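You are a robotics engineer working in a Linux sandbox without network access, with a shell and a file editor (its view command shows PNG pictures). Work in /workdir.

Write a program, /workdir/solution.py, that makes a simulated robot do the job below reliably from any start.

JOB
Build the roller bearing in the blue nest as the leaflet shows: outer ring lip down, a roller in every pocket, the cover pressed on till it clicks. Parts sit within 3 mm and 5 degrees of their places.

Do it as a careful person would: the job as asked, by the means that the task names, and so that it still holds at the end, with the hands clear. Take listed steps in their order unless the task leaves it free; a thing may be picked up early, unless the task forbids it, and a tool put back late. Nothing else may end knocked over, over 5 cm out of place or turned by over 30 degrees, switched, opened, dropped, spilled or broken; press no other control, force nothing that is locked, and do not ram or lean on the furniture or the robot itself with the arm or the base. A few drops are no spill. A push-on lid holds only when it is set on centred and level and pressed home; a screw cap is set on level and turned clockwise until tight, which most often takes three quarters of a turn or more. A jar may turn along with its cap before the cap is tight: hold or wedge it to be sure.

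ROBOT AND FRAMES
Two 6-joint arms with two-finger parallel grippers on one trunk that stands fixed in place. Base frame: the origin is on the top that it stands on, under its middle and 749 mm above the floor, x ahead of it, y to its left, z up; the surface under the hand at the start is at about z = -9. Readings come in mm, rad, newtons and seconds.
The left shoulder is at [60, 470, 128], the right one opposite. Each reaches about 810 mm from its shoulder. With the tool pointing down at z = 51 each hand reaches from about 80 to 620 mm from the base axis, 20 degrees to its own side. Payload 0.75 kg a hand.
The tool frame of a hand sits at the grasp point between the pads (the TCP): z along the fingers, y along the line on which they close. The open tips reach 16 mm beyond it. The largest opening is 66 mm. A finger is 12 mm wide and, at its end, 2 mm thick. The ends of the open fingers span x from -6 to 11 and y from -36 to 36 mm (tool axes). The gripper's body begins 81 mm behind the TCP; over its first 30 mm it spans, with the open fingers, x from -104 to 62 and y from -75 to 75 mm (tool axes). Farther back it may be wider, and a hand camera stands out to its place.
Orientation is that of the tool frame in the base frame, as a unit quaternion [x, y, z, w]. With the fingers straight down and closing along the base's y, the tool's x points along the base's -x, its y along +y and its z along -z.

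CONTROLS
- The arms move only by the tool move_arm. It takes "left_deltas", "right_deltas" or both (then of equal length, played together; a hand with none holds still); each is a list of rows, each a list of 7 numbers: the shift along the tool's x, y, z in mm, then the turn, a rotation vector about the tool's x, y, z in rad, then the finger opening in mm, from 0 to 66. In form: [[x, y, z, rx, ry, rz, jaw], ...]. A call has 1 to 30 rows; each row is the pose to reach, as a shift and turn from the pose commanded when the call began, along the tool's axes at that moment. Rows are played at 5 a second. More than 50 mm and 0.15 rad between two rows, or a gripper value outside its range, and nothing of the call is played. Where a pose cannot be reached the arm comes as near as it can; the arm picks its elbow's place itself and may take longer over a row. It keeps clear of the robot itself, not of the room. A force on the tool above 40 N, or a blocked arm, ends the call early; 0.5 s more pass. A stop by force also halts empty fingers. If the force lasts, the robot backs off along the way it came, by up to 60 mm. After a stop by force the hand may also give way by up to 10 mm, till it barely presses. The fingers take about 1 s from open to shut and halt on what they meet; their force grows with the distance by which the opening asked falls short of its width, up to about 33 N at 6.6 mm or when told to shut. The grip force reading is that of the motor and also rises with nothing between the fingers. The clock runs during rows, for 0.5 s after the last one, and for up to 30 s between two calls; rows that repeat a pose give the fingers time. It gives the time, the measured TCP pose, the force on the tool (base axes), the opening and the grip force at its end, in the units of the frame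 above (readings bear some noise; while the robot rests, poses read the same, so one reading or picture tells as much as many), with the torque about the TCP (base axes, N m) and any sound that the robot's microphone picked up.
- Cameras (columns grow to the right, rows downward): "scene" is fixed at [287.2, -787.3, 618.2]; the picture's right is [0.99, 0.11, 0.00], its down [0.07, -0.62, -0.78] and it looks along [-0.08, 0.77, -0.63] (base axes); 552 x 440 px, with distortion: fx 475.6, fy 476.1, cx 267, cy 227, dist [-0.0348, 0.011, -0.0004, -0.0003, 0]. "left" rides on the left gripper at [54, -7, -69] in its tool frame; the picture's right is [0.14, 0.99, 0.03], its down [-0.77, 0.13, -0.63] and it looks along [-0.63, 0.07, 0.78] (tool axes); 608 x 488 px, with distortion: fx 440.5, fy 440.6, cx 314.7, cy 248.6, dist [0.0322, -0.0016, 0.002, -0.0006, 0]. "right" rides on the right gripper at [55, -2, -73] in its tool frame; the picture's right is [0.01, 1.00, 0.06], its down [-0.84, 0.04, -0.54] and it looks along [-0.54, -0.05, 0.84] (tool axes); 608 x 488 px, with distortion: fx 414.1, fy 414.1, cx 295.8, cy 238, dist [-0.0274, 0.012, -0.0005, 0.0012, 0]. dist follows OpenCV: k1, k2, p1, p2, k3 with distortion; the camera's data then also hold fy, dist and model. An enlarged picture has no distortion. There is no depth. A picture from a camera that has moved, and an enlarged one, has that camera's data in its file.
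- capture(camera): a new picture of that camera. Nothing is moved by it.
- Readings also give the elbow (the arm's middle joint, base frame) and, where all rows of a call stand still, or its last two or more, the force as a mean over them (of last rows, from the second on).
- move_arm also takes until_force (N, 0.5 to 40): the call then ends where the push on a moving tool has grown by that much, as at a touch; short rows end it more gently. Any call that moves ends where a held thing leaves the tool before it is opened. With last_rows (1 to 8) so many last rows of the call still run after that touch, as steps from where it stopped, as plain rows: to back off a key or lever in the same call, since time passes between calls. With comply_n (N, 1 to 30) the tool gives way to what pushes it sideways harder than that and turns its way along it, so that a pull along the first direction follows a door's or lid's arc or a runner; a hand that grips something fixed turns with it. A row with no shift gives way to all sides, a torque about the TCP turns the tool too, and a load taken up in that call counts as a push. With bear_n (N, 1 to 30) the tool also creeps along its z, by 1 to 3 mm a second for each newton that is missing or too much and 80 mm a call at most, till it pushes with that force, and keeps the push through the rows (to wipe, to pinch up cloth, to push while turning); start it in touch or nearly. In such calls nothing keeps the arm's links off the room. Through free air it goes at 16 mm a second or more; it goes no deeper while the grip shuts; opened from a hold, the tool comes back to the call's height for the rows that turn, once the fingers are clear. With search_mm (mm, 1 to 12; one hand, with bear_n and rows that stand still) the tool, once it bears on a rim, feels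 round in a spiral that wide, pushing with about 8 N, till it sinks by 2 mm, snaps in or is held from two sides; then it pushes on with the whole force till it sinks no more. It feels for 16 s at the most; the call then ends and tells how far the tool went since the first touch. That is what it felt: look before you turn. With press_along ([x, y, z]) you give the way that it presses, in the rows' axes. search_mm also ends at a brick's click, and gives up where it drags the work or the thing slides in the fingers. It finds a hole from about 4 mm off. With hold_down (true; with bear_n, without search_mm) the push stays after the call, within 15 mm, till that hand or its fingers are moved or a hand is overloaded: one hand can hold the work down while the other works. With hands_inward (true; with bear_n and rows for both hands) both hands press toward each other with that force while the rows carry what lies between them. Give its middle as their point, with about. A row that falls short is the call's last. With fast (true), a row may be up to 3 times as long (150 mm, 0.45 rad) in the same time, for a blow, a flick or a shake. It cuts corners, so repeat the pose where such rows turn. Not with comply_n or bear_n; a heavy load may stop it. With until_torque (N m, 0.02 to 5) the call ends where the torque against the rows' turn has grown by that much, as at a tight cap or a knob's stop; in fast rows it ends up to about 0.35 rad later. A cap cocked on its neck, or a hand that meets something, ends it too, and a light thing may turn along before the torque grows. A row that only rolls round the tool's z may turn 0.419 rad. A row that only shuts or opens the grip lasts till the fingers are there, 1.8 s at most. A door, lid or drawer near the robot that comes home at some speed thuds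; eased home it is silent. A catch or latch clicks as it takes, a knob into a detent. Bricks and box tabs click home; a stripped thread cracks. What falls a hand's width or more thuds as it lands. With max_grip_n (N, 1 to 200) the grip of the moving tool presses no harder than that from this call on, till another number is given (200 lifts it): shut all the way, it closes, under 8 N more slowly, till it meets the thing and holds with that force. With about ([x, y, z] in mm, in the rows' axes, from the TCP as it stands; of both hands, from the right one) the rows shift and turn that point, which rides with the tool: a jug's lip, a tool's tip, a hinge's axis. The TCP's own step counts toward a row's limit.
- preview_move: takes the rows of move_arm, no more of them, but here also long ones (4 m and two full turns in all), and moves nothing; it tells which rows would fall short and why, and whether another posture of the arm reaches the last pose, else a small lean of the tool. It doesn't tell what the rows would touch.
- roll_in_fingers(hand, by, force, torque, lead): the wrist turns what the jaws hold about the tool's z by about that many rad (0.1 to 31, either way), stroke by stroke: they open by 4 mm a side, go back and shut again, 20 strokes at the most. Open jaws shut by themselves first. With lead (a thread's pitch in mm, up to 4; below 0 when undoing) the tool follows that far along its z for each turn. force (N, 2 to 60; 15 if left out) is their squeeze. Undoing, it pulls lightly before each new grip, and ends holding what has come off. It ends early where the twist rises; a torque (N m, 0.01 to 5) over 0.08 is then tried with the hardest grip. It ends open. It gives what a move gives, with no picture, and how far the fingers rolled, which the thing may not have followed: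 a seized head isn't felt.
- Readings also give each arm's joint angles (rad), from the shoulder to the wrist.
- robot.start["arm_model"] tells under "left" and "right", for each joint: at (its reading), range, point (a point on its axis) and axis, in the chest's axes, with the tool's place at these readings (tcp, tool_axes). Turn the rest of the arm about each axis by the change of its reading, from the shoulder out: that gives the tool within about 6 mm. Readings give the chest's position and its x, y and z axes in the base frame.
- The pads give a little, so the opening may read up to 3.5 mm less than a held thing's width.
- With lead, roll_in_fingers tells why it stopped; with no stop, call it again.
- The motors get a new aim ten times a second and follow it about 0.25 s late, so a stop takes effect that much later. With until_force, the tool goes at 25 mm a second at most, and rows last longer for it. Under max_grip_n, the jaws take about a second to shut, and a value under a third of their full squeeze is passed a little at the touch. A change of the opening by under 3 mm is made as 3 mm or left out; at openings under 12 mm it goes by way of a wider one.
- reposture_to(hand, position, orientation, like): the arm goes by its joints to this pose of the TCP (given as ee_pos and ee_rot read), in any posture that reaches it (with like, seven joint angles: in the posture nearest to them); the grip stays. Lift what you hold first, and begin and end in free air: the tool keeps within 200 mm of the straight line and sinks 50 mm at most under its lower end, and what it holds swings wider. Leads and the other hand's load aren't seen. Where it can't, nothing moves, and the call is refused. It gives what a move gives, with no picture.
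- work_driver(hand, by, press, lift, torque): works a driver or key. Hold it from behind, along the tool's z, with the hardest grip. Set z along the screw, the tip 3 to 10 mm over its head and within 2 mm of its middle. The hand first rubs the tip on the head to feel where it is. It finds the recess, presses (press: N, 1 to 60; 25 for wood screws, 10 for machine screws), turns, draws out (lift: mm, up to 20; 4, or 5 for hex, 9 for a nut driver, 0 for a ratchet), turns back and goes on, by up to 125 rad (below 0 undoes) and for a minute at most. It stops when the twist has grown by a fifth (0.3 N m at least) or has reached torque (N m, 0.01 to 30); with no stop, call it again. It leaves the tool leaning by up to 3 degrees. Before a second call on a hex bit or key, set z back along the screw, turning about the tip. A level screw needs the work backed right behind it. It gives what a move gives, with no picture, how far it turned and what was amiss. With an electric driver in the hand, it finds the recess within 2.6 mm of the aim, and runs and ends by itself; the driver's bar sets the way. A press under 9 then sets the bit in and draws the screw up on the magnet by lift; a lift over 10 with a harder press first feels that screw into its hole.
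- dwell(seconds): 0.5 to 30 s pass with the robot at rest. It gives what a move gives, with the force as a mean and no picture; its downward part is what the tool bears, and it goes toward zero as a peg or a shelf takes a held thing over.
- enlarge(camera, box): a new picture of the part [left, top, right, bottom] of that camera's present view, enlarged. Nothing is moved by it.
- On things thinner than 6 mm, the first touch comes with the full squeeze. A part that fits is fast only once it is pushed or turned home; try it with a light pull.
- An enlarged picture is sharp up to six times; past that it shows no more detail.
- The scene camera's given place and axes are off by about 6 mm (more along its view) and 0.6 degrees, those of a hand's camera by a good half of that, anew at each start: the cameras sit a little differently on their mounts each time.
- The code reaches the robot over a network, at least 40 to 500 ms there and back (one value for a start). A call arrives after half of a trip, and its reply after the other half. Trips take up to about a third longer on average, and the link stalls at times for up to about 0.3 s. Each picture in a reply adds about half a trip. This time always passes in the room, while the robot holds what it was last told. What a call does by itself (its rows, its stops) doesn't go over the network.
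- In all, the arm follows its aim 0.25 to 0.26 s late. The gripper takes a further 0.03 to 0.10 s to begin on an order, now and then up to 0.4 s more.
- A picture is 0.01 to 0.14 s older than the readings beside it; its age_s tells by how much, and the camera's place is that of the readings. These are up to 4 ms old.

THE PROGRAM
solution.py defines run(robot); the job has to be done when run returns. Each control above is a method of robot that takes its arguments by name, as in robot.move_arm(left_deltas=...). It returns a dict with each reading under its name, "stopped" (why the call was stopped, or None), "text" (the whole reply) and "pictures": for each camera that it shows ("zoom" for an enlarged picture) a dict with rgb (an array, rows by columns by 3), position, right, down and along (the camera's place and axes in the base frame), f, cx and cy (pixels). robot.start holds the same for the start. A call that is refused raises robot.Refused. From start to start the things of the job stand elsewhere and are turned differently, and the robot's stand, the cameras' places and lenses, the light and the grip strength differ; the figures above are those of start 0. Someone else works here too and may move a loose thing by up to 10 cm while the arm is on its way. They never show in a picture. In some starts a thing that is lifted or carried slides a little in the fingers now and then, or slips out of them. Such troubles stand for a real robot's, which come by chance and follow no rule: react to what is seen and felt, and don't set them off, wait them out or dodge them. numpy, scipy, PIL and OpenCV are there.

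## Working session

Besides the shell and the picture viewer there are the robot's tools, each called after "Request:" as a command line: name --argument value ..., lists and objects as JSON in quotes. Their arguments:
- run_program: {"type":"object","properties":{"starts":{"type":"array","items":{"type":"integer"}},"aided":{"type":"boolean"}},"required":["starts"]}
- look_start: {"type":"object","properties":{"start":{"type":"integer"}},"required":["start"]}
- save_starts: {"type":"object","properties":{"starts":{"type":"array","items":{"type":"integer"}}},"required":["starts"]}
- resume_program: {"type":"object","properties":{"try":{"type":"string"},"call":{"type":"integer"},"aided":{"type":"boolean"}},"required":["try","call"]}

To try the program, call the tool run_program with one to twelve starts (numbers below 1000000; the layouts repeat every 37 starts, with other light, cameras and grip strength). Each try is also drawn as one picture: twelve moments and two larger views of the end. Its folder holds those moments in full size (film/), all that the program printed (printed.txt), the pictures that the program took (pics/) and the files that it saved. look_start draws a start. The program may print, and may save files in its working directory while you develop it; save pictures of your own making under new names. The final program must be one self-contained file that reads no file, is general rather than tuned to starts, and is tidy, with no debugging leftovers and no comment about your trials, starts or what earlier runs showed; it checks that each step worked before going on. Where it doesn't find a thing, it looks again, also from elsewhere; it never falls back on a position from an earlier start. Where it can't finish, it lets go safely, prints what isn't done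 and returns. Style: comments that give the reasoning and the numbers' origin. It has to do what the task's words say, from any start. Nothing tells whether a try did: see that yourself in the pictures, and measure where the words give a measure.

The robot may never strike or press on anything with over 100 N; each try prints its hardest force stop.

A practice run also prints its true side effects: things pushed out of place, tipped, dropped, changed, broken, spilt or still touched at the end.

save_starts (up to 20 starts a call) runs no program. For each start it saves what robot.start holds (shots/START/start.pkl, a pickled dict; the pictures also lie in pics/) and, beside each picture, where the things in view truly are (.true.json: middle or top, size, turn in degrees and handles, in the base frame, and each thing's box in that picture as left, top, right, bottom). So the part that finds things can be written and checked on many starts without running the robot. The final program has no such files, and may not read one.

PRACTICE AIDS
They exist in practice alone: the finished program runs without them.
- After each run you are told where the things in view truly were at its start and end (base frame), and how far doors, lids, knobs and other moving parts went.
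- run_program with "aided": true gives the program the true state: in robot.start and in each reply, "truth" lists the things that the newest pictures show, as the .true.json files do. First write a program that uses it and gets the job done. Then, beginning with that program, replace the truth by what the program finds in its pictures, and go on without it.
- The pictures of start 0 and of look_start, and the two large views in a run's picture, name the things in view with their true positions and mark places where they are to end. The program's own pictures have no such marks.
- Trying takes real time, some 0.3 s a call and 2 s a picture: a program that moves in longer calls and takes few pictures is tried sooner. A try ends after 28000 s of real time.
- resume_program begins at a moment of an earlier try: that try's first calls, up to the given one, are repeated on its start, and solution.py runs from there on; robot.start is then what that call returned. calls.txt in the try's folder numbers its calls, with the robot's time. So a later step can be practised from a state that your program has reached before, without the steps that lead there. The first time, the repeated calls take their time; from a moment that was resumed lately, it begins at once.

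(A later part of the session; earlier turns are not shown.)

```bash
cd /workdir && sed -n 420,470p src/h_job.py; cat src/f_bench.py src/g_plan.py
```

```text
                if attempt:
                    self.recover()
                return step(*arguments)
            except Trouble as trouble:
                note('TROUBLE', trouble)  #DBG
                last = trouble
        raise last

    def build(self):
        self.get_bearings()
        self.persist(self.look_round, grid_round(self.bench.nest[:3, 3], 85), 3)
        for shape, seats in SEATS.items():
            if shape is COVER:
                for arm in self.arms:
                    arm.clicked = False
            # A roller may have to be moved aside and stood up first.
            for _ in range(12 + 3 * len(seats)):
                self.persist(self.fit_in, shape)
            if self.bench.free_seats(shape):
                raise Trouble(f"no {shape.name} could be brought to its seat")
            if shape is COVER:
                self.persist(self.click_cover, attempts=5)
        self.persist(self.go_home)

    def give_up(self, trouble):
        for step in (self.free_hand, self.go_home):
            try:
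                step()
            except (Trouble, self.arm.robot.Refused) as other:
                print("While withdrawing:", other)
        lacking = {s.name: len(self.bench.free_seats(s) if self.bench else SEATS[s]) for s in SEATS}
        undone = [f"{count} x {name}" for name, count in lacking.items() if count]
        print(f"Stopped because {trouble}. Not done: {', '.join(undone + ['the click'] * (not self.clicked))}.")


def run(robot):
    job = Job(robot)
    try:
        job.build()
        print("The bearing is built.")
    except (Trouble, robot.Refused) as trouble:
        job.give_up(trouble)

# ---------------------------------------------------------------- what stands on the bench

class Part:
    def __init__(self, shape, pose, support=1.0, seat=None):
        self.shape, self.pose, self.support, self.seat = shape, pose, support, seat

    @property
    def place(self):
        return self.pose[:3, 3]

    def points(self):
        return carry(self.pose, self.shape.points[::2])


# How far a first guess at a part that stands on something may be off: mm in x, y, z, rad about them.
STANDING, SLIDING = (3, 3, 2, .001, .001, .1), (3, 3, .02, .001, .001, .1)
# The bench ends at a wall that is at least this far ahead.
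WALL = 620


def sheet(xs, ys, z, gap=5):
    """Points all over a level rectangle."""
    spans = [np.linspace(low, high, int((high - low) / gap) + 2) for low, high in (xs, ys)]
    return np.stack(np.meshgrid(*spans, z), -1).reshape(-1, 3)


def column(centre, radius, low, high):
    return np.concatenate([rim(radius, z, 0, (*centre[:2], 0))[::5, :3] for z in np.arange(high, low, -20)])


def outside_box(points, low, high):
    """Distance from a box; below zero inside it."""
    beyond = np.maximum(low - points, points - high)
    return np.linalg.norm(np.maximum(beyond, 0), axis=-1) + np.minimum(beyond.max(-1), 0)


def hand_clearance(tool, jaws, obstacles):
    """How far the fingers, between two openings, and the hand's body stay from the obstacles."""
    local = carry(inverse(tool), obstacles) - TIP
    local[:, 1] = abs(local[:, 1])
    back = np.clip(-local[:, 2:], 0, 70)
    fingers = outside_box(local, [-5, jaws[0] / 2, -90] + back * [-.27, .06, 0],
                          [5, jaws[1] / 2 + 1.5, 0] + back * [.27, .43, 0])
    # The fingers' rail, the camera, and the box on the other side, from the fingertips.
    boxes = np.array([[[-33, -78, -220], [28, 78, -85]], [[20, -22, -110], [66, 22, -78]],
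                      [[-120, -30, -160], [0, 30, -102]]])
    lowest = carry(tool, TIP)[2] + np.min(boxes * tool[2, :3], 1).sum(1).min()
    return fingers.min(), min(lowest, *(outside_box(local, *box).min() for box in boxes))


class Bench:
    """Where the nest, the parts and everything in their way stand."""

    def __init__(self, arms, views):
        # The loose parts, those in the bearing, and where one was wrongly thought to be.
        self.parts, self.fitted, self.ghosts = [], [], []
        # Points on the cover's rest, and where the fingertips have met something unforeseen.
        self.rest, self.felt = np.zeros((0, 3)), []
        self.whole = Grid((-160, -620), (WALL, 580), 1.0)
        self.nest = self.find_nest(views)
        scale, grid = NEST.scale, Grid((-160, -620), (700, 620), 2.0)
        tint = tint_map(views, grid, 13)
        degrees = np.radians(np.arange(-90, 90))
        # The red holder is 230 by 96 mm and 15 high, the nest's plate 136 mm square.
        self.holder = likely_patches(np.float32(tint[..., 0] < -.7), grid, (230 * scale, 96 * scale), 10,
                                     degrees[::2])[0][0]
        near = grid_round(self.nest[:3, 3], 110, 2.0)
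        self.nest[:3, :3] = likely_patches(np.clip(-tint_map(views, near, 11)[..., 1], .1, .3), near,
                                           (136 * scale,) * 2, 8, degrees[45:135])[0][0][:3, :3]
        # The leaflet, 424 mm wide, faces the robot from beyond the nest. Its lowest strip is
        # sought, as the rest rises, by 1.4 mm for each mm, and is smeared in the map.
        paper = np.clip(-tint[..., 0], .04, .14) * (tint[..., 0] > -.7) + np.clip(tint[..., 2], 0, .4) / 4
        self.leaflet = likely_patches(paper * (grid.points[..., 0] > 340), grid, (60, 424 * scale), 30,
                                      degrees[65:116])[0][0] @ pose_of((-30, 0, 0))
        tabs = carry(self.nest, [(x * scale, y * scale, -3) for x in (-48, 48) for y in (-78, 78)])
        self.plates = [pose_of(arm.shoulder * [1, 1, 0] - [55, 0, 0]) for arm in arms]
        page = sheet((0, 200), (-220 * scale, 220 * scale), 0, 8)
        self.fixed = np.concatenate([
            carry(self.holder, sheet((-115, 115), (-48, 48), 15) * scale),
            carry(self.nest, np.r_[sheet((-68, 68), (-68, 68), 0, 4) * scale, NEST.points[::2]]),
            carry(self.leaflet, page + (1.4 * page[:, :1] + 5) * UP),
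            *(sheet((-8, 8), (-8, 8), 0) + tab for tab in tabs),
            # The robot's own pole, and the feet of its arms on their plates.
            *(carry(plate, sheet((-165, 165), (-105, 105), 7, 8)) for plate in self.plates),
            column((0, 0), 55, 0, 55), column((0, 0), 38, 55, 400),
            *(column(a.shoulder, r, low, high) for a in arms for r, low, high in ((85, 0, 85), (55, 85, 200)))])
        # Spots to set a part down on: in front of the robot, where the bench's colour shows.
        bare = cv2.blur(np.float32((abs(tint[..., 0] + .05) < .25) & (abs(tint[..., 1]) < .16)), (25, 25)) > .9
        spots = np.pad(grid.points[::10, ::10][bare[::10, ::10]], ((0, 0), (0, 1)))
        self.spots = spots[outside_box(spots[:, :2], np.array([120, -480]), np.array([480, 480])) <= 0]
        self.take_stock(views, self.whole)

    def find_nest(self, views):
        """The nest's pose. Its black seat also gives the scale, which all parts share."""
        found = []
        for scale in (.96, 1, 1.04):
            NEST.resize(scale)
            found += [fit(NEST, p, views, STANDING) for p in likely_poses(NEST, views, self.whole, [12], 2)]
        pose, support = max(found, key=lambda f: f[1])
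        scales, supports = np.arange(.92, 1.085, .01), []
        for scale in scales:
            NEST.resize(scale)
            supports.append(fit(NEST, pose, views, STANDING)[1])
        if max(supports) < .5:
            raise Trouble("the nest was not found")
        for shape in SHAPES:
            shape.resize(np.average(scales, weights=np.maximum(np.array(supports) - .8 * max(supports), 0)))
        return fit(NEST, pose, views, STANDING)[0]

    def loose(self, shape):
        """The loose parts of that kind, the best seen first."""
        kinds = (ROLLER, LYING) if shape in (ROLLER, LYING) else (shape,)
        return sorted((p for p in self.parts if p.shape in kinds), key=lambda p: -p.support)

    def free_seats(self, shape):
        return [s for s in SEATS[ROLLER if shape is LYING else shape] if all(p.seat is not s for p in self.fitted)]

    def seat_pose(self, seat):
        return self.nest @ pose_of(seat * NEST.scale)

    def strays(self):
        """Loose rollers in the way of the bearing."""
        return [p for p in self.loose(ROLLER) if self.free_seats(ROLLER) and p.support > .42
                and apart(p.place, self.nest[:3, 3]) < OUTER.radius + p.shape.radius + 3]

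    def count_rollers(self, view):
        """Sees which pockets are filled: a roller's end has the ring's steel colour and its own
        rim, where an empty pocket shows brass or the nest's blue."""
        warmth = np.diff(tints(view.rgb)[..., :2])[..., 0]

        def colours(*rims):
            points = carry(self.nest, np.concatenate(rims)[:, :3] * NEST.scale)
            return ndimage.map_coordinates(warmth, view.project(points).T[::-1], order=1)

        steel = np.median(colours(rim(46.2, 31)))
        self.fitted = [p for p in self.fitted if p.shape is not ROLLER]
        scores = []  #DBG
        for seat in SEATS[ROLLER]:
            pose, support = fit(ROLLER, self.seat_pose(seat), [view], (.3, .3, .5, .001, .001, .001))
            unlike = np.mean(abs(colours(rim(3, 23, 0, seat), rim(5.5, 23, 0, seat)) - steel))
            scores.append(int(100 * (support - unlike)))  #DBG
            if support - unlike > .25:
                self.fitted.append(Part(ROLLER, pose, seat=seat))
        note('  pockets', sum(s > 25 for s in scores), scores)  #DBG

    def assembly(self):
        """The edges of the nest with what shows of the bearing so far."""
        hidden = () if self.free_seats(COVER) else (CAGE, ROLLER)
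        rims = [p.shape.rows + np.r_[p.seat, np.zeros(6)] for p in self.fitted if p.shape not in hidden]
        return Shape("bearing", *OUTER.sizes, 0, rims or [NEST.rows]).resize(NEST.scale)

    def vacant(self, shape, place):
        """False where something else is known to be, whose edges a part could be mistaken in."""
        def within(pose, *half):
            return all(abs(carry(inverse(pose), place)[:2]) < half)

        (x, y, _), radius = carry(inverse(self.leaflet), place), shape.radius
        in_pocket = shape is ROLLER and any(apart(place, self.seat_pose(s)[:3, 3]) < 2 for s in SEATS[ROLLER])
        others = self.parts + [p for p in self.fitted if p.place[2] + p.shape.height > place[2] + 6
                               and not (in_pocket and p.shape is CAGE)]
        raised = within(self.holder, 108, 42) or within(self.nest, 62, 62)
        return (not (x > 20 - radius and abs(y) < 225 + x / 2) and apart(place, (0, 0)) > 50 + radius
                and not any(within(plate, 165, 105) for plate in self.plates)
                and self.whole.margin(place) > 10 and place[2] > (3 if raised else -4)
                and all(not p.shape.bore + 3 - radius < apart(place, p.place) < p.shape.radius + radius - 5
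                        and not (p.shape is ROLLER and apart(place, p.place) < 12) for p in others))

    def take_stock(self, views, grid):
        """Finds the loose parts on the grid anew. Doubtful ones are kept, and for a while those
        that did not show this time, as each is looked at closely before it is taken."""
        nest = self.nest[:3, 3]
        former = [p for p in self.parts if grid.margin(p.place) > p.shape.radius + 10]
        self.parts = [p for p in self.parts if p not in former]
        # The nest and its tabs, the rest and the holder offer heights up to 18 mm to stand on.
        levels = [0, 6, 12, 18]
        for kinds, least in (({OUTER: levels}, .4), ({COVER: levels}, .45), ({CAGE: levels}, .35),
                             ({INNER: levels}, .45), ({ROLLER: [0, 4, 8, 12, 16], LYING: [0, 13]}, .3)):
            lacking = len(self.free_seats([*kinds][0])) - sum(p.support > .5 for p in self.loose([*kinds][0]))
            searches = [(shape, views, grid, feet) for shape, feet in kinds.items()]
            if self.fitted and grid.margin(nest) > 0:
                # What slipped over the bearing may lie on top of it, or in it where few views reach.
                searches += [(shape, views, grid_round(nest, 60), nest[2] + np.arange(6, 32, 5)) for shape in kinds]
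                searches += [(LYING, [view], grid_round(nest, 34), [nest[2]])
                             for view in best_views(INNER, self.nest, views) if LYING in kinds]
            found = [self.measure(shape, pose, looks) for shape, looks, area, feet in searches if lacking > 0
                     for pose in self.guesses(shape, looks, area, feet, lacking) if self.vacant(shape, pose[:3, 3])]
            found.sort(key=lambda p: -p.support)
            if found and found[0].shape.bore and found[0].support < .55:
                leaning = [(p.shape, *fit_leaning(p.shape, p.pose, views)) for p in found[:4]]
                found += [self.measure(shape, pose, views) for shape, pose, support in leaning
                          if support > max(.48, found[0].support + .08)]
            found += [Part(p.shape, p.pose, min(p.support - .05, least + .07)) for p in former if p.shape in kinds]
            for part in sorted(found, key=lambda p: -p.support):
                if part.support > least and lacking > 0 and self.vacant(part.shape, part.place):
                    lacking -= 1 if part.support > .55 else .4
                    self.parts.append(part)
                    note('found', part.shape.name, part.place, part.support, *['tilt', np.degrees(lean_of(part.pose))] * int(lean_of(part.pose) > .03))  #DBG
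                    if part.shape is COVER and not len(self.rest):
                        self.find_rest(views, part.place)

    def measure(self, shape, guess, views):
        """The loose part near the guess, with what speaks against it taken off its support."""
        pose, support = fit(shape, guess, views, STANDING)
        if support < .25:
            return Part(shape, pose, support)
        # Heights show poorly, so it is put on the bench where there is nothing else to stand on,
        # and a lying roller also where it is near the level of the bench or the nest.
        level = self.nest[2, 3] * (pose[2, 3] > 6 and apart(pose[:3, 3], self.nest[:3, 3]) < 90)
        alone = apart(np.r_[self.fixed, self.rest], pose[:3, 3]).min() > 20
        levelled = not shape.bore and (alone or shape is LYING and abs(pose[2, 3] - level) < 4)
        if levelled:
            view, level = best_views(shape, guess, views)[0], level * (not alone)
            top = view.cast(view.project(carry(pose, shape.height * UP)), level + shape.height)
            guess = pose_of(top - shape.height * UP, pose[:3, :3])
            pose, support = best_fit(shape, jittered(guess) if shape is LYING else [guess], views, SLIDING)
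        x, y, z = place = pose[:3, 3]
        # The bench's edges, what stands beyond them and the bearing's top easily pass for a roller,
        # and it takes several views to tell how far off a thing is.
        misgivings = (sum(apart(place, ghost) < 8 for ghost in self.ghosts)
                      + (not shape.bore and (abs(y) > 520 or x < -80 or z > 20))
                      + max(3 - len(best_views(shape, pose, views)), 0) * (.2 if levelled else .5))
        return Part(shape, pose, support - doubt(shape, pose, views) - .15 * misgivings)

    def guesses(self, shape, views, grid, feet, count):
        if shape is not LYING:
            return likely_poses(shape, views, grid, feet, 4 + 3 * count)
        # A lying roller has few edges, but mirrors the ceiling in a band of 21 by 10 mm that is
        # less green than the bench.
        poses, others = [], cKDTree(np.r_[self.rest, self.fixed])
        for foot in feet:
            pale = -tint_map(views, grid, foot + 13)[..., 0]
            pale = np.clip(pale, -.05, .25) * (ndimage.maximum_filter(pale, 3) < .6)
            poses += [at_height(pose, foot) for pose, contrast
                      in likely_patches(pale, grid, (21, 10), 4, np.radians(np.arange(0, 180, 6)), 60)
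                      if contrast > .05 and others.query(pose[:3, 3] + (foot + 8) * UP)[0] > 5]
        return poses

    def find_rest(self, views, place):
        """The two wooden rails under the cover: 104 mm long, 8 wide, 44 over both."""
        grid = grid_round(place, 90)
        wood = np.float32(tint_map(views, grid, 12)[..., 0] < -.17)
        wood[abs(apart(grid.points, place) - 35.5 * COVER.scale) < 8] = .3
        rest = likely_patches(wood, grid, (104, 8), 5, np.radians(np.arange(0, 180, 3)), split=18)[0][0]
        # The cover hides where they end, so they are taken to stand out on either side of it.
        ends = carry(inverse(rest), place)[0] + np.array([-66, 66])
        self.rest = carry(rest, np.concatenate([sheet(ends, (y - 4, y + 4), 12, 3) for y in (-18, 18)]))

    def obstacles(self, place, reach, *spared):
        """Points on all that stands within reach of the place."""
        parts = [p for p in self.parts + self.fitted if p not in spared]
        wall = sheet((0, 400), (-600, 600), WALL, 25)[:, ::-1]
        points = np.concatenate([self.fixed, self.rest, wall] + self.felt + [p.points() for p in parts])
        return np.r_[points[apart(points, place) < reach], [-1e3 * UP]]


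# ---------------------------------------------------------------- planning

# Height at which fingers and loads travel: over the finished bearing's 45 mm.
TRAVEL = 60.0
# How far below its top the fingertips take each part (mm).
DEPTHS = {OUTER: 18, CAGE: 8, ROLLER: 8, COVER: 6, INNER: 9, LYING: 11}
# The fingers open by this much more than the part's width, to take it and to let it go.
GAP_TAKING, GAP_LEAVING = 13, 8

# A grip is the tool's pose in the part's frame; with a scoop, the fingers go on from there to that
# pose and take the part along. A move takes the part from one pose to another.
Grip = namedtuple("Grip", "tool width cost gap scoop", defaults=(0, GAP_TAKING, None))
Move = namedtuple("Move", "cost arm grip start goal")


def tool_with(tips, yaw, lean):
    return pose_of(tips, tool_rot(*np.radians([yaw, lean]))) @ pose_of(-TIP)


def grips_of(shape):
    """Grips astride the part or astride its wall. Leaning extends the reach and avoids things."""
    z, wall = shape.height - DEPTHS[shape], shape.radius - shape.bore
    ways = [(0, 0, 2 * shape.radius, 0)] * int(2 * shape.radius < OPEN)
    if shape.bore:
        ways += [(side * (shape.bore + wall / 2), 0, wall, 2 * len(ways)) for side in (-1, 1)]
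    if shape is LYING:
        ways = [(0, 0, shape.height, 0), (0, 90, 2 * shape.radius, 1)]
    grips = [Grip(tool_with((0, y, z), yaw, lean), width, cost + (lean / 13) ** 2)
             for lean in (0, 12, -12, 24, -24, 34) for y, yaw, width, cost in ways]
    if shape is ROLLER:
        # In a tight spot the hand opens less, and takes the roller near the fingers' edge.
        grips += [Grip(tool_with((x, 0, z + 1), 0, lean), 2 * shape.radius, 3 + abs(x) / 2 + (lean / 13) ** 2, 6)
                  for x in (0, -3, 3) for lean in (0, 12, -12, 24, -24)]
    return grips + (grips_at_wall() if shape is LYING else [])


def grips_at_wall():
    """For a roller that lies beside a wall, the hand opens less and is tipped about the roller's
    axis, up to the 0.4 rad of a finger's wedge. Where no finger fits in between, one is set on
    the roller's far shoulder to scoop it away from the wall."""
    def tipped(place, tip, lean):
        return pose_of(place + UP * LYING.height / 2, rot_of((tip, 0, 0))) @ tool_with(-2.3 * UP, 0, lean)

    grips = []
    for x, lean in product((0, -6, 6), (0, 18, -18)):
        cost = 2 + abs(x) / 3 + (lean / 13) ** 2
        grips += [Grip(tipped((x, 0, 0), tip, lean), LYING.height, cost + 10 * tip ** 2, 6)
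                  for tip in (0, .2, -.2, .4, -.4)]
        grips += [Grip(tipped((x, 5 * side, 6), -.42 * side, lean), LYING.height, cost + 5, 6,
                       tipped((x, 10 * side, 0), -.2 * side, lean)) for side in (-1, 1)]
    return grips


def tips_at(tool, z):
    return shifted(tool, UP * (z - carry(tool, TIP)[2]))


def drawn_back(tool):
    """The tool drawn back along the fingers to where its camera sees what it is about to take."""
    z = carry(tool, TIP)[2]
    return shifted(tool, tool[:3, 2] * (max(TRAVEL + 5, z + 35) - z) / tool[2, 2])


def awkwardness(arm, tool, jaws, obstacles):
    """How ill the pose suits: for reach, on the way to it too, and for room round the hand."""
    strain = arm.strain(tool)
    if np.isinf(strain):
        return strain
    strain = max(strain, arm.strain(tips_at(tool, TRAVEL + 20)), arm.strain(drawn_back(tool)))
    fingers, body = hand_clearance(tool, jaws, obstacles)
    sunk = max(0, *(-carry(tool, finger(side, jaws[1], [0]))[:, 2].min() for side in (-1, 1)))
    return (strain + (max(7 - fingers, 0) / 2) ** 2 + 10 * max(-fingers, 0) + (max(25 - body, 0) / 5) ** 2
            + 2 * sunk ** 2)


def best_turn(arm, grip, gap, poses, obstacles):
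    """The least awkward of the part's poses, with its cost."""
    jaws = (grip.width, min(grip.width + gap, OPEN))
    return min(((awkwardness(arm, pose @ grip.tool, jaws, obstacles), pose) for pose in poses),
               key=lambda option: option[0])


def alike(shape, pose):
    """Poses in which the part looks the same."""
    return [pose @ pose_of(rot=rot_z(np.radians(yaw))) for yaw in range(0, 360, shape.period or 9)]


def turned(pose):
    return [nudged(pose, np.r_[0, 0, 0, UP * yaw]) for yaw in np.radians(range(0, 360, 18))]


def plan(bench, arms, part, grips, goals):
    """The cheapest move of the part to one of the goals: each is a cost and poses at one place."""
    best = Move(np.inf, *[None] * 4)
    here = bench.obstacles(part.place, 240, part)
    places = [poses[0][:3, 3] for _, poses in goals]
    theres = [bench.obstacles(p, 240, part, *bench.fitted * int(apart(p, bench.nest[:3, 3]) < 50)) for p in places]
    for grip in grips:
        for arm in (a for a in arms if grip.cost < best.cost):
            taking, start = best_turn(arm, grip, grip.gap, alike(part.shape, part.pose), here)
            for (extra, poses), place, there in zip(goals, places, theres):
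                # The nearer the goal is to the shoulder, the more exactly the arm moves.
                cost = grip.cost + taking + extra + apart(place, arm.shoulder) / 200
                if cost < best.cost:
                    setting, goal = best_turn(arm, grip, GAP_LEAVING, poses, there)
                    if cost + 1.5 * setting < best.cost:
                        best = Move(cost + 1.5 * setting, arm, grip, start, goal)
    return best


def parking_spots(bench, arms, part):
    """Free spots of the bench with their costs: best is where the nest's nearer arm reaches well."""
    arm = min(arms, key=lambda a: apart(a.shoulder, bench.nest[:3, 3]))
    room = cKDTree(bench.obstacles(part.place, np.inf, part)[:, :2]).query(bench.spots[:, :2])[0] - part.shape.radius
    costs = ((np.maximum(45 - room, 0) / 15) ** 2 + apart(bench.spots, part.place) / 200
             + (np.maximum(apart(bench.spots, arm.shoulder) - 480, 0) / 30) ** 2)
    spots = []
    for i in np.argsort(costs):
        if room[i] > 15 and all(apart(bench.spots[i], spot) > 50 for _, spot in spots):
            spots.append((costs[i], bench.spots[i]))
    return spots[:16]


def righting_grip():
    return Grip(tool_with((0, 0, 5), 0, 42), LYING.height)


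def plan_aside(bench, arms, part):
    """A move of the part to a free spot of the bench; a lying roller is laid so that it can be
    stood up from there."""
    goals = [(cost, turned(pose_of(spot))) for cost, spot in parking_spots(bench, arms, part)]
    if part.shape is LYING:
        nexts = [(cost, *best_turn(arm, righting_grip(), GAP_TAKING, poses, bench.obstacles(poses[0][:3, 3], 240, part)))
                 for cost, poses in goals for arm in arms]
        goals = [(cost + then, alike(LYING, pose)) for cost, then, pose in nexts]
    return plan(bench, arms, part, grips_of(part.shape), goals)


def plan_upright(bench, arms, part):
    """A move that stands a lying roller up: it is taken with the hand leaning one way and set
    down with it leaning the other. The bench leaves room for 78 degrees, and the roller, which
    topples only from 30 degrees on, rights itself for the rest."""
    tilt = rot_y(np.radians(78))
    lowest = np.min(LYING.points @ tilt[2])
    goals = [(cost, turned(pose_of(spot - lowest * UP, tilt))) for cost, spot in parking_spots(bench, arms, part)]
    return plan(bench, arms, part, [righting_grip()], goals)
```

```bash
cd /workdir && cat src/c_view.py src/d_calib.py src/e_shapes.py; cat dev/hooks.py
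```

```text
# ---------------------------------------------------------------- pictures

def camera_pose(picture):
    u, _, v = np.linalg.svd(np.array([picture["right"], picture["down"], picture["along"]]).T)
    return pose_of(picture["position"], u @ v)


def tints(rgb, sigma=1.0):
    """Logarithms of green over red, green over blue, and green: the first two ignore shade."""
    log = np.log(blur(rgb.astype(np.float32), sigma) + 6)
    return np.dstack([log[..., 1] - log[..., 0], log[..., 1] - log[..., 2], log[..., 1]])


class View:
    """An undistorted picture of a hand's camera with the joint angles at which it was taken."""

    def __init__(self, arm, picture):
        self.arm, self.width = arm, arm.width
        self.focal = np.array([picture["f"], picture.get("fy", picture["f"])])
        self.centre = np.array([picture["cx"], picture["cy"]])
        self.lens = np.r_[np.c_[np.diag(self.focal), self.centre], [UP]]
        self.rgb = np.ascontiguousarray(picture["rgb"], np.uint8)
        if "dist" in picture:
            self.rgb = cv2.undistort(self.rgb, self.lens, np.array(picture["dist"], float))
        self.q = arm.backward(camera_pose(picture) @ inverse(arm.mount))
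        self.place()

    def place(self):
        self.tool, self.pose = self.arm.tool_at(self.q), self.arm.camera_at(self.q)
        self.eye, self.axes = self.pose[:3, 3], self.pose[:3, :3]

    def project(self, points):
        local = (points - self.eye) @ self.axes
        return local[..., :2] / np.maximum(local[..., 2:], 1e-3) * self.focal + self.centre

    def cast(self, pixels, z=0.0):
        """Where the pixels' rays meet the level z."""
        flat = (np.asarray(pixels, float) - self.centre) / self.focal
        rays = flat @ self.axes[:, :2].T + self.axes[:, 2]
        return self.eye + rays * (z - self.eye[2]) / rays[..., 2:]

    def slope(self, points):
        """How the points' pixels change as the points move: (n, 2, 3)."""
        local = (points - self.eye) @ self.axes
        flat = local[:, :2] / local[:, 2:]
        return ((self.axes.T[:2] - flat[:, :, None] * self.axes[:, 2])
                * self.focal[:, None] / local[:, 2, None, None])

    def from_above(self, image, grid, z=0.0):
        """The image as it would lie on the level z, over the grid's cells."""
        to_rays = np.c_[np.eye(3, 2) * grid.cell, np.r_[grid.corner, z] - self.eye]
        return cv2.warpPerspective(image, self.lens @ self.axes.T @ to_rays, grid.shape[::-1],
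                                   flags=cv2.WARP_INVERSE_MAP | cv2.INTER_LINEAR)

    def faces(self, grid, slant):
        """Cells in front of the camera and no farther off than slant times its height."""
        return ((apart(grid.points, self.eye) < slant * self.eye[2])
                & ((grid.points - self.eye[:2]) @ self.axes[:2, 2] > self.eye[2] * self.axes[2, 2]))

    @cached_property
    def clear(self):
        """1 where neither a finger nor the picture's border is in the way."""
        clear = np.zeros(self.rgb.shape[:2], np.uint8)
        clear[8:-8, 8:-8] = 1
        for side in (-1, 1):
            corners = self.project(carry(self.tool, finger(side, self.width, (0, 70))))
            cv2.fillConvexPoly(clear, cv2.convexHull(np.round(corners).astype(np.int32)), 0)
        return cv2.erode(clear, np.ones((7, 7)), iterations=int(round(self.focal[0] / 420)))

    def shows(self, points):
        return ndimage.map_coordinates(self.clear, self.project(points).T[::-1], order=0) > 0

    def tint_at(self, points):
        """Colour against the bench's at rows of points."""
        pixels = np.float32(self.project(points))
        rgb = np.mean([cv2.remap(self.rgb, pixels[..., 0] + x, pixels[..., 1] + y, cv2.INTER_LINEAR)
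                       for x in (-.6, .6) for y in (-.6, .6)], 0)
        return tints(rgb, .1) - self.arm.bench_tint

    @cached_property
    def edges(self):
        """The picture's edge points, to a fraction of a pixel, and their directions."""
        log = np.log(blur(self.rgb.astype(np.float32), .8) + 25)
        slope = (cv2.Scharr(log, -1, 1, 0) + 1j * cv2.Scharr(log, -1, 0, 1)) / 32
        # Squaring lets the colours add up whichever of them rises or falls.
        slope = np.sqrt(np.mean(slope ** 2, 2))
        steep = abs(slope)
        rows, columns = np.nonzero((steep > max(.012, 3 * np.median(steep))) & (self.clear > 0))
        at = steep[rows, columns]
        across = slope[rows, columns] / at
        before, after = (ndimage.map_coordinates(steep, [rows + s * across.imag, columns + s * across.real], order=1)
                         for s in (-1, 1))
        crest = (at > before) & (at >= after)
        spots = columns + 1j * rows + across * vertex(before, at, after)
        return np.c_[spots.real, spots.imag][crest], np.c_[-across.imag, across.real][crest]

    @cached_property
    def edge_tree(self):
        return cKDTree(edge_key(*self.edges))

    def match(self, shape, pose):
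        """The shape's points that this view should show, the pixel directions across their
        edges, and how many pixels that way the nearest like edge lies."""
        points, axes = carry(pose, shape.points), pose[:3, :3].T
        shown = (np.sum((self.eye - points) * (shape.faces @ axes), 1) > 0) & self.shows(points)
        points = points[shown]
        pixels = self.project(points)
        along = self.project(points + .1 * shape.runs[shown] @ axes) - pixels
        along /= np.linalg.norm(along, axis=1, keepdims=True) + 1e-9
        across = along[:, ::-1] * [1, -1]
        spots, runs = (e[self.edge_tree.query(edge_key(pixels, along))[1]] for e in self.edges)
        like = (abs(np.sum(runs * along, 1)) > .95) & (abs(np.sum((spots - pixels) * along, 1)) < 2.5)
        return points, across, np.where(like, np.sum((spots - pixels) * across, 1), 1e3)


def doubled(directions):
    """Directions with their angle doubled, so that opposite ones become the same."""
    x, y = directions[:, 0], directions[:, 1]
    return np.c_[x * x - y * y, 2 * x * y] / (np.hypot(x, y)[:, None] + 1e-9)


def edge_key(pixels, directions):
    return np.c_[pixels, 5 * doubled(directions)]


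class Grid:
    """Square cells on the bench; columns run along x, rows along y."""

    def __init__(self, low, high, cell):
        self.corner, self.cell = np.array(low[:2], float), cell
        self.points = np.stack(np.meshgrid(np.arange(low[0], high[0], cell),
                                           np.arange(low[1], high[1], cell)), -1)
        self.shape = self.points.shape[:2]

    def place(self, columns_rows):
        return self.corner + np.asarray(columns_rows) * self.cell

    def margin(self, place):
        """How far inside the grid the place is."""
        return min(*(place[:2] - self.corner), *(self.points[-1, -1] - place[:2]))

    def cells(self, points):
        """Rows and columns of the points."""
        return np.moveaxis((np.asarray(points)[..., 1::-1] - self.corner[::-1]) / self.cell, -1, 0)

    def gather(self, points, values):
        """Each column of the values summed up by the cell in which its point lies."""
        rows, columns = np.round(self.cells(points))
        inside = (rows >= 0) & (rows < self.shape[0]) & (columns >= 0) & (columns < self.shape[1])
        index = (rows * self.shape[1] + columns)[inside].astype(int)
        return [np.bincount(index, v, np.prod(self.shape)).reshape(self.shape).astype(np.float32)
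                for v in values[inside].T]


def grid_round(place, reach, cell=1.0):
    return Grid(place[:2] - reach, place[:2] + reach, cell)


# ---------------------------------------------------------------- calibration

def bench_tint(views):
    """The bench's colour in one camera: it fills most of the pictures' upper halves."""
    samples = np.concatenate([tints(v.rgb[:150:4, ::4]).reshape(-1, 3) for v in views])
    return np.median(samples[samples[:, 0] > 0], axis=0)


def bench_mask(view):
    """Pixels that show bare bench, its brown stains included, well away from any edge."""
    tint = tints(view.rgb, 1.5) - view.arm.bench_tint
    steep = np.hypot(*np.gradient(tint[..., 2]))
    bare = ((tint[..., 0] > -.42) & (tint[..., 0] < .25) & (blur(tint[..., 0], 8) > -.22)
            & (abs(tint[..., 1]) < .16) & (abs(tint[..., 2]) < .55) & (steep < .05))
    return cv2.erode(bare.astype(np.float32), np.ones((7, 7)), borderValue=0)


def bench_pattern(view, grid):
    """The bench's stains and mottling as this view shows them from above, and where it does."""
    shade = view.from_above(tints(view.rgb, .8)[..., 2], grid)
    seen = (view.from_above(view.bare, grid) > .99) & view.faces(grid, 1.3)
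    seen = seen.astype(np.float32)
    fine, coarse = (blur(shade * seen, s) / (blur(seen, s) + 1e-6) for s in (1, 5))
    return np.tanh((fine - coarse) / .04) * seen, seen > 0


def match_bench(views, reach):
    """Pixels of two views that show the same spot of the bench, sought within reach cells."""
    grid, half = Grid((-250, -800), (800, 800), 1.5), 16
    patterns, seen = zip(*(bench_pattern(v, grid) for v in views))
    covered = [cv2.blur(np.float32(s), (2 * half, 2 * half))[::half, ::half] > .7 for s in seen]
    matches = []
    for i, j in zip(*np.triu_indices(len(views), 1)):
        pairs = []
        for row, col in np.argwhere((covered[i] & covered[j])[3:-3, 3:-3]) * half + 3 * half:
            wide = half + reach
            score = cv2.matchTemplate(patterns[j][row - wide:row + wide, col - wide:col + wide],
                                      patterns[i][row - half:row + half, col - half:col + half],
                                      cv2.TM_CCORR_NORMED)
            _, best, _, (u, v) = cv2.minMaxLoc(score)
            if best > .6 and 0 < min(u, v) and max(u, v) < 2 * reach:
                pairs.append([col, row, col + u - reach + vertex(*score[v, u - 1:u + 2]),
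                              row + v - reach + vertex(*score[v - 1:v + 2, u])])
        if len(pairs) >= 5:
            here, there = np.hsplit(np.array(pairs, float), 2)
            agree = cv2.estimateAffine2D(here.copy(), there.copy(), ransacReprojThreshold=2.5)[1][:, 0] > 0
            if agree.sum() >= 5:
                here, there = (np.pad(grid.place(p[agree]), ((0, 0), (0, 1))) for p in (here, there))
                matches.append((i, j, views[i].project(here), views[j].project(there)))
    return matches


def calibrate(arms, views, reaches):
    """Finds the arms' errors as those under which all views agree on the bench's pattern."""
    size = len(Arm.SPREAD)
    spread = np.diag(np.tile(Arm.SPREAD, 2) ** 2)
    # Both feet stand on one stand, whose height against the bench is known to about 1 cm.
    spread[np.ix_([8, size + 8], [8, size + 8])] += 10 ** 2
    prior = np.linalg.inv(spread)
    for reach in reaches:
        matches = match_bench(views, reach)
        for tolerance in (20, 10, 5, 2, 1, 1)[0 if reach > 10 else 3:]:
            effects = np.zeros((len(views), 6, 2 * size))
            for view, effect in zip(views, effects):
                for k, change in enumerate(np.eye(size) * 1e-5):
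                    moved = view.arm.camera_at(view.q, view.arm.errors + change)
                    effect[:, arms.index(view.arm) * size + k] = step_between(view.pose, moved) / 1e-5
            normal, pull = prior.copy(), prior @ np.concatenate([a.errors for a in arms])
            for i, j, here, there in matches:
                spots = views[i].cast(here)
                miss, slope = views[j].project(spots) - there, views[j].slope(spots)
                ray_i, ray_j = (spots - views[i].eye)[:, None], (spots - views[j].eye)[:, None]
                along = slope - np.sum(slope * ray_i / ray_i[..., 2:], -1, keepdims=True) * UP
                rows = (np.dstack([along, np.cross(ray_i, along)]) @ effects[i]
                        - np.dstack([slope, np.cross(ray_j, slope)]) @ effects[j]).reshape(-1, 2 * size)
                # The patches overlap and recur in many pairs, so each counts as good to 2 px only.
                weight = np.repeat(1 / (1 + np.sum(miss ** 2, 1) / tolerance ** 2), 2) / 2 ** 2
                normal += rows.T @ (rows * weight[:, None])
                pull += rows.T @ (weight * miss.ravel())
            for arm, step in zip(arms, np.split(np.linalg.solve(normal, pull), 2)):
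                arm.errors = arm.errors - step
            for view in views:
                view.place()
    misses = [np.linalg.norm(views[j].project(views[i].cast(a)) - b, axis=1) for i, j, a, b in matches]
    return np.concatenate(misses or [[np.inf]]), normal


# ---------------------------------------------------------------- the parts' shapes

def rim(radius, z, lean=0, centre=(0, 0, 0)):
    """A round edge as rows of point, direction and the way its face looks: that leans outward
    from straight up by so many degrees."""
    out = unit(np.linspace(0, 2 * np.pi, int(20 + 2 * radius), endpoint=False))
    lean = np.radians(lean)
    return np.c_[out * radius + z * UP + centre, np.cross(UP, out), out * np.sin(lean) + UP * np.cos(lean)]


def pocket_rims(radius, z):
    """What the cage's posts keep of a round edge about each pocket."""
    rows = np.concatenate([rim(radius, z, 0, centre) for centre in POCKETS])
    return rows[abs(apart(rows, (0, 0)) - 34.5) < 4.8]


def laid(rows, z):
    """Edges turned so that their axis runs along x at the height z."""
    return rows @ np.kron(np.eye(3), rot_y(np.pi / 2).T) + np.r_[z * UP, np.zeros(6)]


class Shape:
    """A part's sizes, its weight (N, by its volume) and its edges about the middle of its foot.
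    It looks the same after a turn by period degrees, or after any turn if that is 0."""

    def __init__(self, name, bore, radius, height, weight, rims, period=0):
        self.name, self.weight, self.period = name, weight, period
        self.sizes, self.rows = np.array([bore, radius, height]), np.concatenate(rims)
        self.resize(1.0)

    def resize(self, scale):
        self.scale = scale
        self.bore, self.radius, self.height = self.sizes * scale
        self.points, self.runs, self.faces = self.rows[:, :3] * scale, self.rows[:, 3:6], self.rows[:, 6:]
        return self


# Sizes in mm, measured in calibrated close pictures and given for an outer ring of 100 mm.
POCKETS = 34.5 * unit(np.radians(np.arange(0, 360, 36)))
NEST = Shape("nest", 50.5, 60, 6, 0, [rim(52.3, 6), rim(58.8, 6), rim(50.5, 4, -45), rim(60, 5, 45),
                                      rim(50.5, 0, -90), rim(60, 0, 90)])
OUTER = Shape("outer ring", 42.5, 50, 31, 5.2,
              [rim(43.7, 31), rim(48.8, 31), rim(42.5, 29.8, -45), rim(50, 29.8, 45)])
LIP = Shape("lip", 40.4, 42.5, 2.3, 0, [rim(41.5, 2.3, -90), rim(40.4, 1.3, -90)])
INNER = Shape("inner ring", 19, 26.5, 31, 2.6,
              [rim(20.2, 31), rim(24.8, 31), rim(19, 29.8, -45), rim(26.5, 29, 45)])
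COVER = Shape("cover", 29, 42, 4.4, 1.1, [rim(29.3, 4.3), rim(41.3, 4.4), rim(42, 3.5, 45)])
CAGE = Shape("cage", 29, 40, 26.3, 1.9, [pocket_rims(9.25, 26.3), pocket_rims(8.05, 25.1)], 36)
ROLLER = Shape("roller", 0, 7.7, 23, .3, [rim(6.7, 23), rim(7.7, 22, 45)])
# In the fingers a roller also shows the rim of its foot.
LIFTED = Shape("roller", 0, 7.7, 23, .3, [ROLLER.rows, rim(7.7, 1, 90), rim(7.7, 1, 90)])
LYING = Shape("lying roller", 0, 11.5, 15.4, .3, [laid(rim(r, s * z, 90 - s * lean), 7.7) for s in (-1, 1)
                                                  for r, z, lean in ((6.7, 11.5, 45), (7.7, 10.5, 90))], 180)
SHAPES = NEST, OUTER, LIP, INNER, COVER, CAGE, ROLLER, LIFTED, LYING
# Where each part's foot sits in the bearing, in the order of the leaflet. The cage's floor is 3.3 thick.
SEATS = {OUTER: [0 * UP], CAGE: [0 * UP], ROLLER: list(POCKETS + 3.3 * UP), COVER: [26.3 * UP], INNER: [0 * UP]}


def outline_map(views, grid, z):
    """The views' edges laid on the level z. Those that truly lie there fall on each other."""
    coarse = Grid(grid.corner, grid.place(grid.shape[::-1]), 4 * grid.cell)
    spots, runs, seen = [], [], 0
    for view in views:
        pixels, along = view.edges
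        here = view.cast(pixels, z)
        steep = apart(here, view.eye) < 1.3 * view.eye[2]
        spots.append(here[steep])
        runs.append(doubled((view.cast(pixels + along, z) - here)[steep]))
        seen = seen + view.from_above(view.clear, coarse, z) * view.faces(coarse, 1.3).astype(np.float32)
    seen = cv2.resize(seen, grid.shape[::-1])
    return [blur(m, .8) / (seen + .5) for m in grid.gather(np.concatenate(spots), np.concatenate(runs))]


def likely_poses(shape, views, grid, feet, count):
    """The count poses on the grid, with the foot at one of the heights, that best suit the edges."""
    reach = int(shape.radius + shape.height)
    stamp = Grid((-reach, -reach), (reach + 1, reach + 1), 1)
    best, poses, which = np.full(grid.shape, -np.inf), [], np.zeros(grid.shape, int)
    for foot in feet:
        maps = outline_map(views, grid, foot + shape.points[:, 2].mean())
        for yaw in range(0, shape.period or 1, shape.period // 12 or 1):
            rest = pose_of(rot=rot_z(np.radians(yaw)))
            wanted = stamp.gather(carry(rest, shape.points), doubled(shape.runs @ rest[:3, :3].T))
            score = sum(cv2.filter2D(m, -1, w, borderType=cv2.BORDER_CONSTANT) for m, w in zip(maps, wanted))
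            which[score > best], best = len(poses), np.maximum(best, score)
            poses.append(shifted(rest, foot * UP))
    rows, columns = np.nonzero((best == ndimage.maximum_filter(best, 9)) & (best > 1e-3))
    order = np.argsort(-best[rows, columns])[:count]
    return [shifted(poses[which[r, c]], np.r_[grid.points[r, c], 0]) for r, c in zip(rows[order], columns[order])]


def best_views(shape, pose, views):
    """The sharpest of the views that show the shape steeply enough."""
    top = carry(pose, shape.height * UP)
    if len(views) > 1:
        views = [v for v in views if apart(top, v.eye) < 1.3 * v.eye[2]
                 and len(v.match(shape, pose)[0]) > .25 * len(shape.points)]
    return sorted(views, key=lambda v: np.linalg.norm(v.eye - top) / v.focal[0])[:8]


def fit(shape, guess, views, spread, axes=np.eye(3)):
    """The pose near the guess at which the shape lies on the pictures' edges, and the share of
    its points that then do. spread: how far the guess may be off along the axes (mm) and about
    them (rad)."""
    top, views = carry(guess, shape.height * UP), best_views(shape, guess, views)
    prior = np.kron(np.eye(2), axes) / spread
    prior = prior @ prior.T
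    pose, hits = guess, [[0]]
    for tolerance in (2, 1.5, 1, .7, .5, .4, .3, .3, .3):
        normal, pull, hits = prior.copy(), prior @ step_between(pose, guess), [np.zeros(10)]
        for view in views:
            points, across, miss = view.match(shape, pose)
            pixels_per_mm = view.focal[0] / np.linalg.norm(view.eye - top)
            slope = np.einsum("ni,nij->nj", across, view.slope(points))
            rows = np.c_[slope, np.cross(points - pose[:3, 3], slope)]
            weight = np.exp(-np.minimum(.5 * (miss / max(tolerance * pixels_per_mm, .7)) ** 2, 50))
            normal += rows.T @ (rows * weight[:, None])
            pull += rows.T @ (weight * miss)
            hits.append(abs(miss) < max(.45 * pixels_per_mm, 1))
        pose = nudged(pose, np.linalg.solve(normal, pull))
    return pose, np.concatenate(hits).mean()


def best_fit(shape, guesses, *how):
    return max((fit(shape, guess, *how) for guess in guesses), key=lambda found: found[1])


def jittered(pose):
    """The pose and others round it, for a fit that could else stick at the wrong edges."""
    return [pose] + [nudged(pose, np.r_[x, y, 0, 0, 0, yaw])
                     for x in (-1.5, 1.5) for y in (-1.5, 1.5) for yaw in (-.15, 0, .15)]


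def fit_leaning(shape, pose, views):
    """Like fit, for a ring that may lean on something. Its many rims make a fit stick, so that is
    begun again and again from round the best pose so far."""
    top, best = pose_of(shape.height * UP), (pose, 0)
    for step in np.random.default_rng(0).normal(0, [3, 3, 3, .08, .08, .1], (32, 6)):
        found = fit(shape, nudged(best[0] @ top, step) @ inverse(top), views, (3, 3, 3, .1, .1, .1))
        best = max(best, found, key=lambda f: f[1] * (lean_of(f[0]) < .6))
    return best


def doubt(shape, pose, views):
    """What the colours take off the support of parts whose edges are easily mistaken. The cover
    is brass all round. A roller's skin is even, pale steel, and differs from what lies beyond it."""
    if shape is COVER:
        face = carry(pose, rim(35.5, 4.4)[None, :, :3] * shape.scale)
        return max(.6 - np.median([v.tint_at(face) @ [-1, 1, 0] for v in best_views(shape, pose, views)] or 0), 0)
    if shape is LYING:
        skin, beyond = (np.array([[(x, 7.7 * np.sin(a), 7.7 + 7.7 * np.cos(a)) for x in xs] for a in np.linspace(-.5, .5, 5)])
                        for xs in (np.linspace(-9, 9, 13), (-14, 14)))
    elif shape is ROLLER:
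        skin, beyond = np.r_[rim(2.5, 23), rim(5, 23)][None, :, :3], rim(10, 23)[None, :, :3]
    else:
        return 0
    traits = []
    for view in best_views(shape, pose, views):
        inside, outside = (view.tint_at(carry(pose, points * shape.scale)) for points in (skin, beyond))
        uneven, contrast = (abs(tint - np.median(inside, 1, keepdims=True)).sum(-1).mean(0) for tint in (inside, outside))
        green, yellow, _ = inside.mean((0, 1))
        traits.append([uneven.mean(), np.sort(contrast)[len(contrast) // 5], yellow - green, -2 * green])
    traits = np.median(traits or [np.ones(4)], 0)
    return abs(traits - np.clip(traits, [0, .3, -.05, .12], [.1, np.inf, .35, .6])).sum()


def tint_map(views, grid, z):
    """Colour against the bench's on the level z, as most of the views have it; 0 where unseen."""
    # Whole hundredths keep the stack of views small.
    layers, count = np.full((len(views), *grid.shape, 3), 127, np.int8), 0
    for view, layer in zip(views, layers):
        seen = (view.from_above(view.clear, grid, z) > 0) & view.faces(grid, 1.3)
        tint = view.from_above(tints(view.rgb, .7), grid, z)[seen] - view.arm.bench_tint
        layer[seen], count = np.clip(np.round(100 * tint), -127, 127), count + seen
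    layers.sort(0)
    return np.take_along_axis(layers, count[None, ..., None] // 2, 0)[0] * np.float32(count[..., None] > 0) / 100


def likely_patches(image, grid, size, border, yaws, count=1, split=0):
    """Poses of rectangles of that size (or pairs of them, split mm to either side) in which the
    image most exceeds its value on a border round them, and by how much."""
    reach = np.ceil((np.hypot(*size) / 2 + split + 1.5 * border) / grid.cell) * grid.cell
    stamp = Grid((-reach, -reach), (reach + .1, reach + .1), grid.cell)
    scores = []
    for yaw in yaws:
        outside = np.max(abs(abs(stamp.points @ rot_z(yaw)[:2, :2]) - [0, split]) - np.array(size) / 2, -1)
        core, whole = (np.clip(.5 + (margin - outside) / grid.cell, 0, 1) for margin in (0, border))
        scores.append(cv2.filter2D(image, -1, core / core.sum() - (whole - core) / (whole - core).sum()))
    best, which = np.max(scores, 0), np.argmax(scores, 0)
    peaks = sorted(zip(*np.nonzero(best == ndimage.maximum_filter(best, 9))), key=lambda p: -best[p])
    return [(pose_of((*grid.points[p], 0), rot_z(yaws[which[p]])), best[p]) for p in peaks[:count]]



import pickle, traceback
np.set_printoptions(suppress=True, linewidth=200, precision=2)
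LOG = dict(views=[], sends=[])
def fmt(x):
    if isinstance(x, (list, tuple)): return '[' + ' '.join(fmt(y) for y in x) + ']'
    if isinstance(x, np.ndarray): return '[' + ' '.join('%.1f' % y for y in x.ravel()) + ']'
    if isinstance(x, (float, np.floating)): return '%.2f' % x
    return str(x)
NOTES = []
def note(*a):
    NOTES.append(' '.join(['%3d' % len(LOG['views']), *map(fmt, a)]))
    open('notes.txt', 'a').write(NOTES[-1] + '\n')
_init = View.__init__
def init(self, arm, picture):
    _init(self, arm, picture)
    LOG['views'].append(dict(hand=arm.hand, width=arm.width, info=None, pic={k: v for k, v in picture.items() if k != 'rgb'}))
View.__init__ = init
_read = Arm.read
def read(self, reply):
    _read(self, reply)
    LOG['sends'].append((self.hand, len(LOG['views']), self.q, self.width, self.force, reply['text']))
    odd = [l for l in reply['text'].split('\n') if l and not l.startswith(('left_', 'right_', 'time_s', 'chest'))]
    odd = [l for l in odd if any(w in l for w in ('reach', 'heard', 'ound', 'click', 'thud', 'topp', 'short', 'left the', 'clear of'))]
    if odd and len(LOG['sends']) > 2: note('   !', self.hand, ' | '.join(odd)[:260])
Arm.read = read
_job = Job.__init__
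def job(self, robot):
    _job(self, robot); LOG['job'] = self
Job.__init__ = job
_run = run
def run(robot):
    try: _run(robot)
    except Trouble as t: print("GAVE UP", t)
    except Exception: print(traceback.format_exc()[-900:])
    j = LOG['job']
    print('fitted', j.bench and len(j.bench.fitted), 'click', j.clicked, 'circles', sum(' circle ' in n for n in NOTES), 'presses', sum(' press 6 3' in n for n in NOTES), 'stops', sum('passed its limit' in n for n in NOTES))
    for n in [n for n in NOTES if 'TROUBLE' in n][:8]: print(n.replace('TROUBLE ', ''))
    pickle.dump(dict(views=LOG['views'], sends=LOG['sends'], start=dict(robot.start),
                     errors=[a.errors for a in j.arms], scale=NEST.scale, nest=j.bench and j.bench.nest), open('log.pkl', 'wb'))
```

```bash
cd /workdir && ls runs | tail -12; for r in runs/028*; do echo $r; grep -n -B6 -A1 "do not get round the outer" $r/notes.txt | cut -c1-200 | head -30; done; cat dev/ed.py
```

```text
027_start0
027_start1
027_start24
027_start31
027_start34
027_start5
028_start0
028_start1
028_start24
028_start31
028_start34
028_start5
runs/028_start0
13- 46 found roller [177.3 -99.5 0.0] 0.67
14- 46 found roller [178.5 -311.5 -0.0] 0.63
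15- 49 TAKE outer ring [437.5 -140.7 -0.0] -> [286.3 -48.0 12.8] right 2.46 lean 0.00 roll [-25.00 -10.00]
16- 50   see [-0.2 0.0 0.1] 0.93 0
17- 50   lip 0.92
18- 50   at grip [3.0 0.8 3.3 0.3 -0.3 -0.2]
19: 50 TROUBLE the fingers do not get round the outer ring
20- 56 found outer ring [437.2 -140.7 0.1] 0.80
runs/028_start1
runs/028_start24
runs/028_start31
runs/028_start34
runs/028_start5
def sub(f,a,b):
    f='/workdir/src/'+f+'.py'; s=open(f).read(); assert s.count(a)==1,(f,a,s.count(a)); open(f,'w').write(s.replace(a,b))
def between(f,a,b,new):
    f='/workdir/src/'+f+'.py'; s=open(f).read(); assert s.count(a)==1,(f,a,s.count(a)); i=s.index(a); j=s.index(b,i) if b else len(s); open(f,'w').write(s[:i]+new+s[j:])
```

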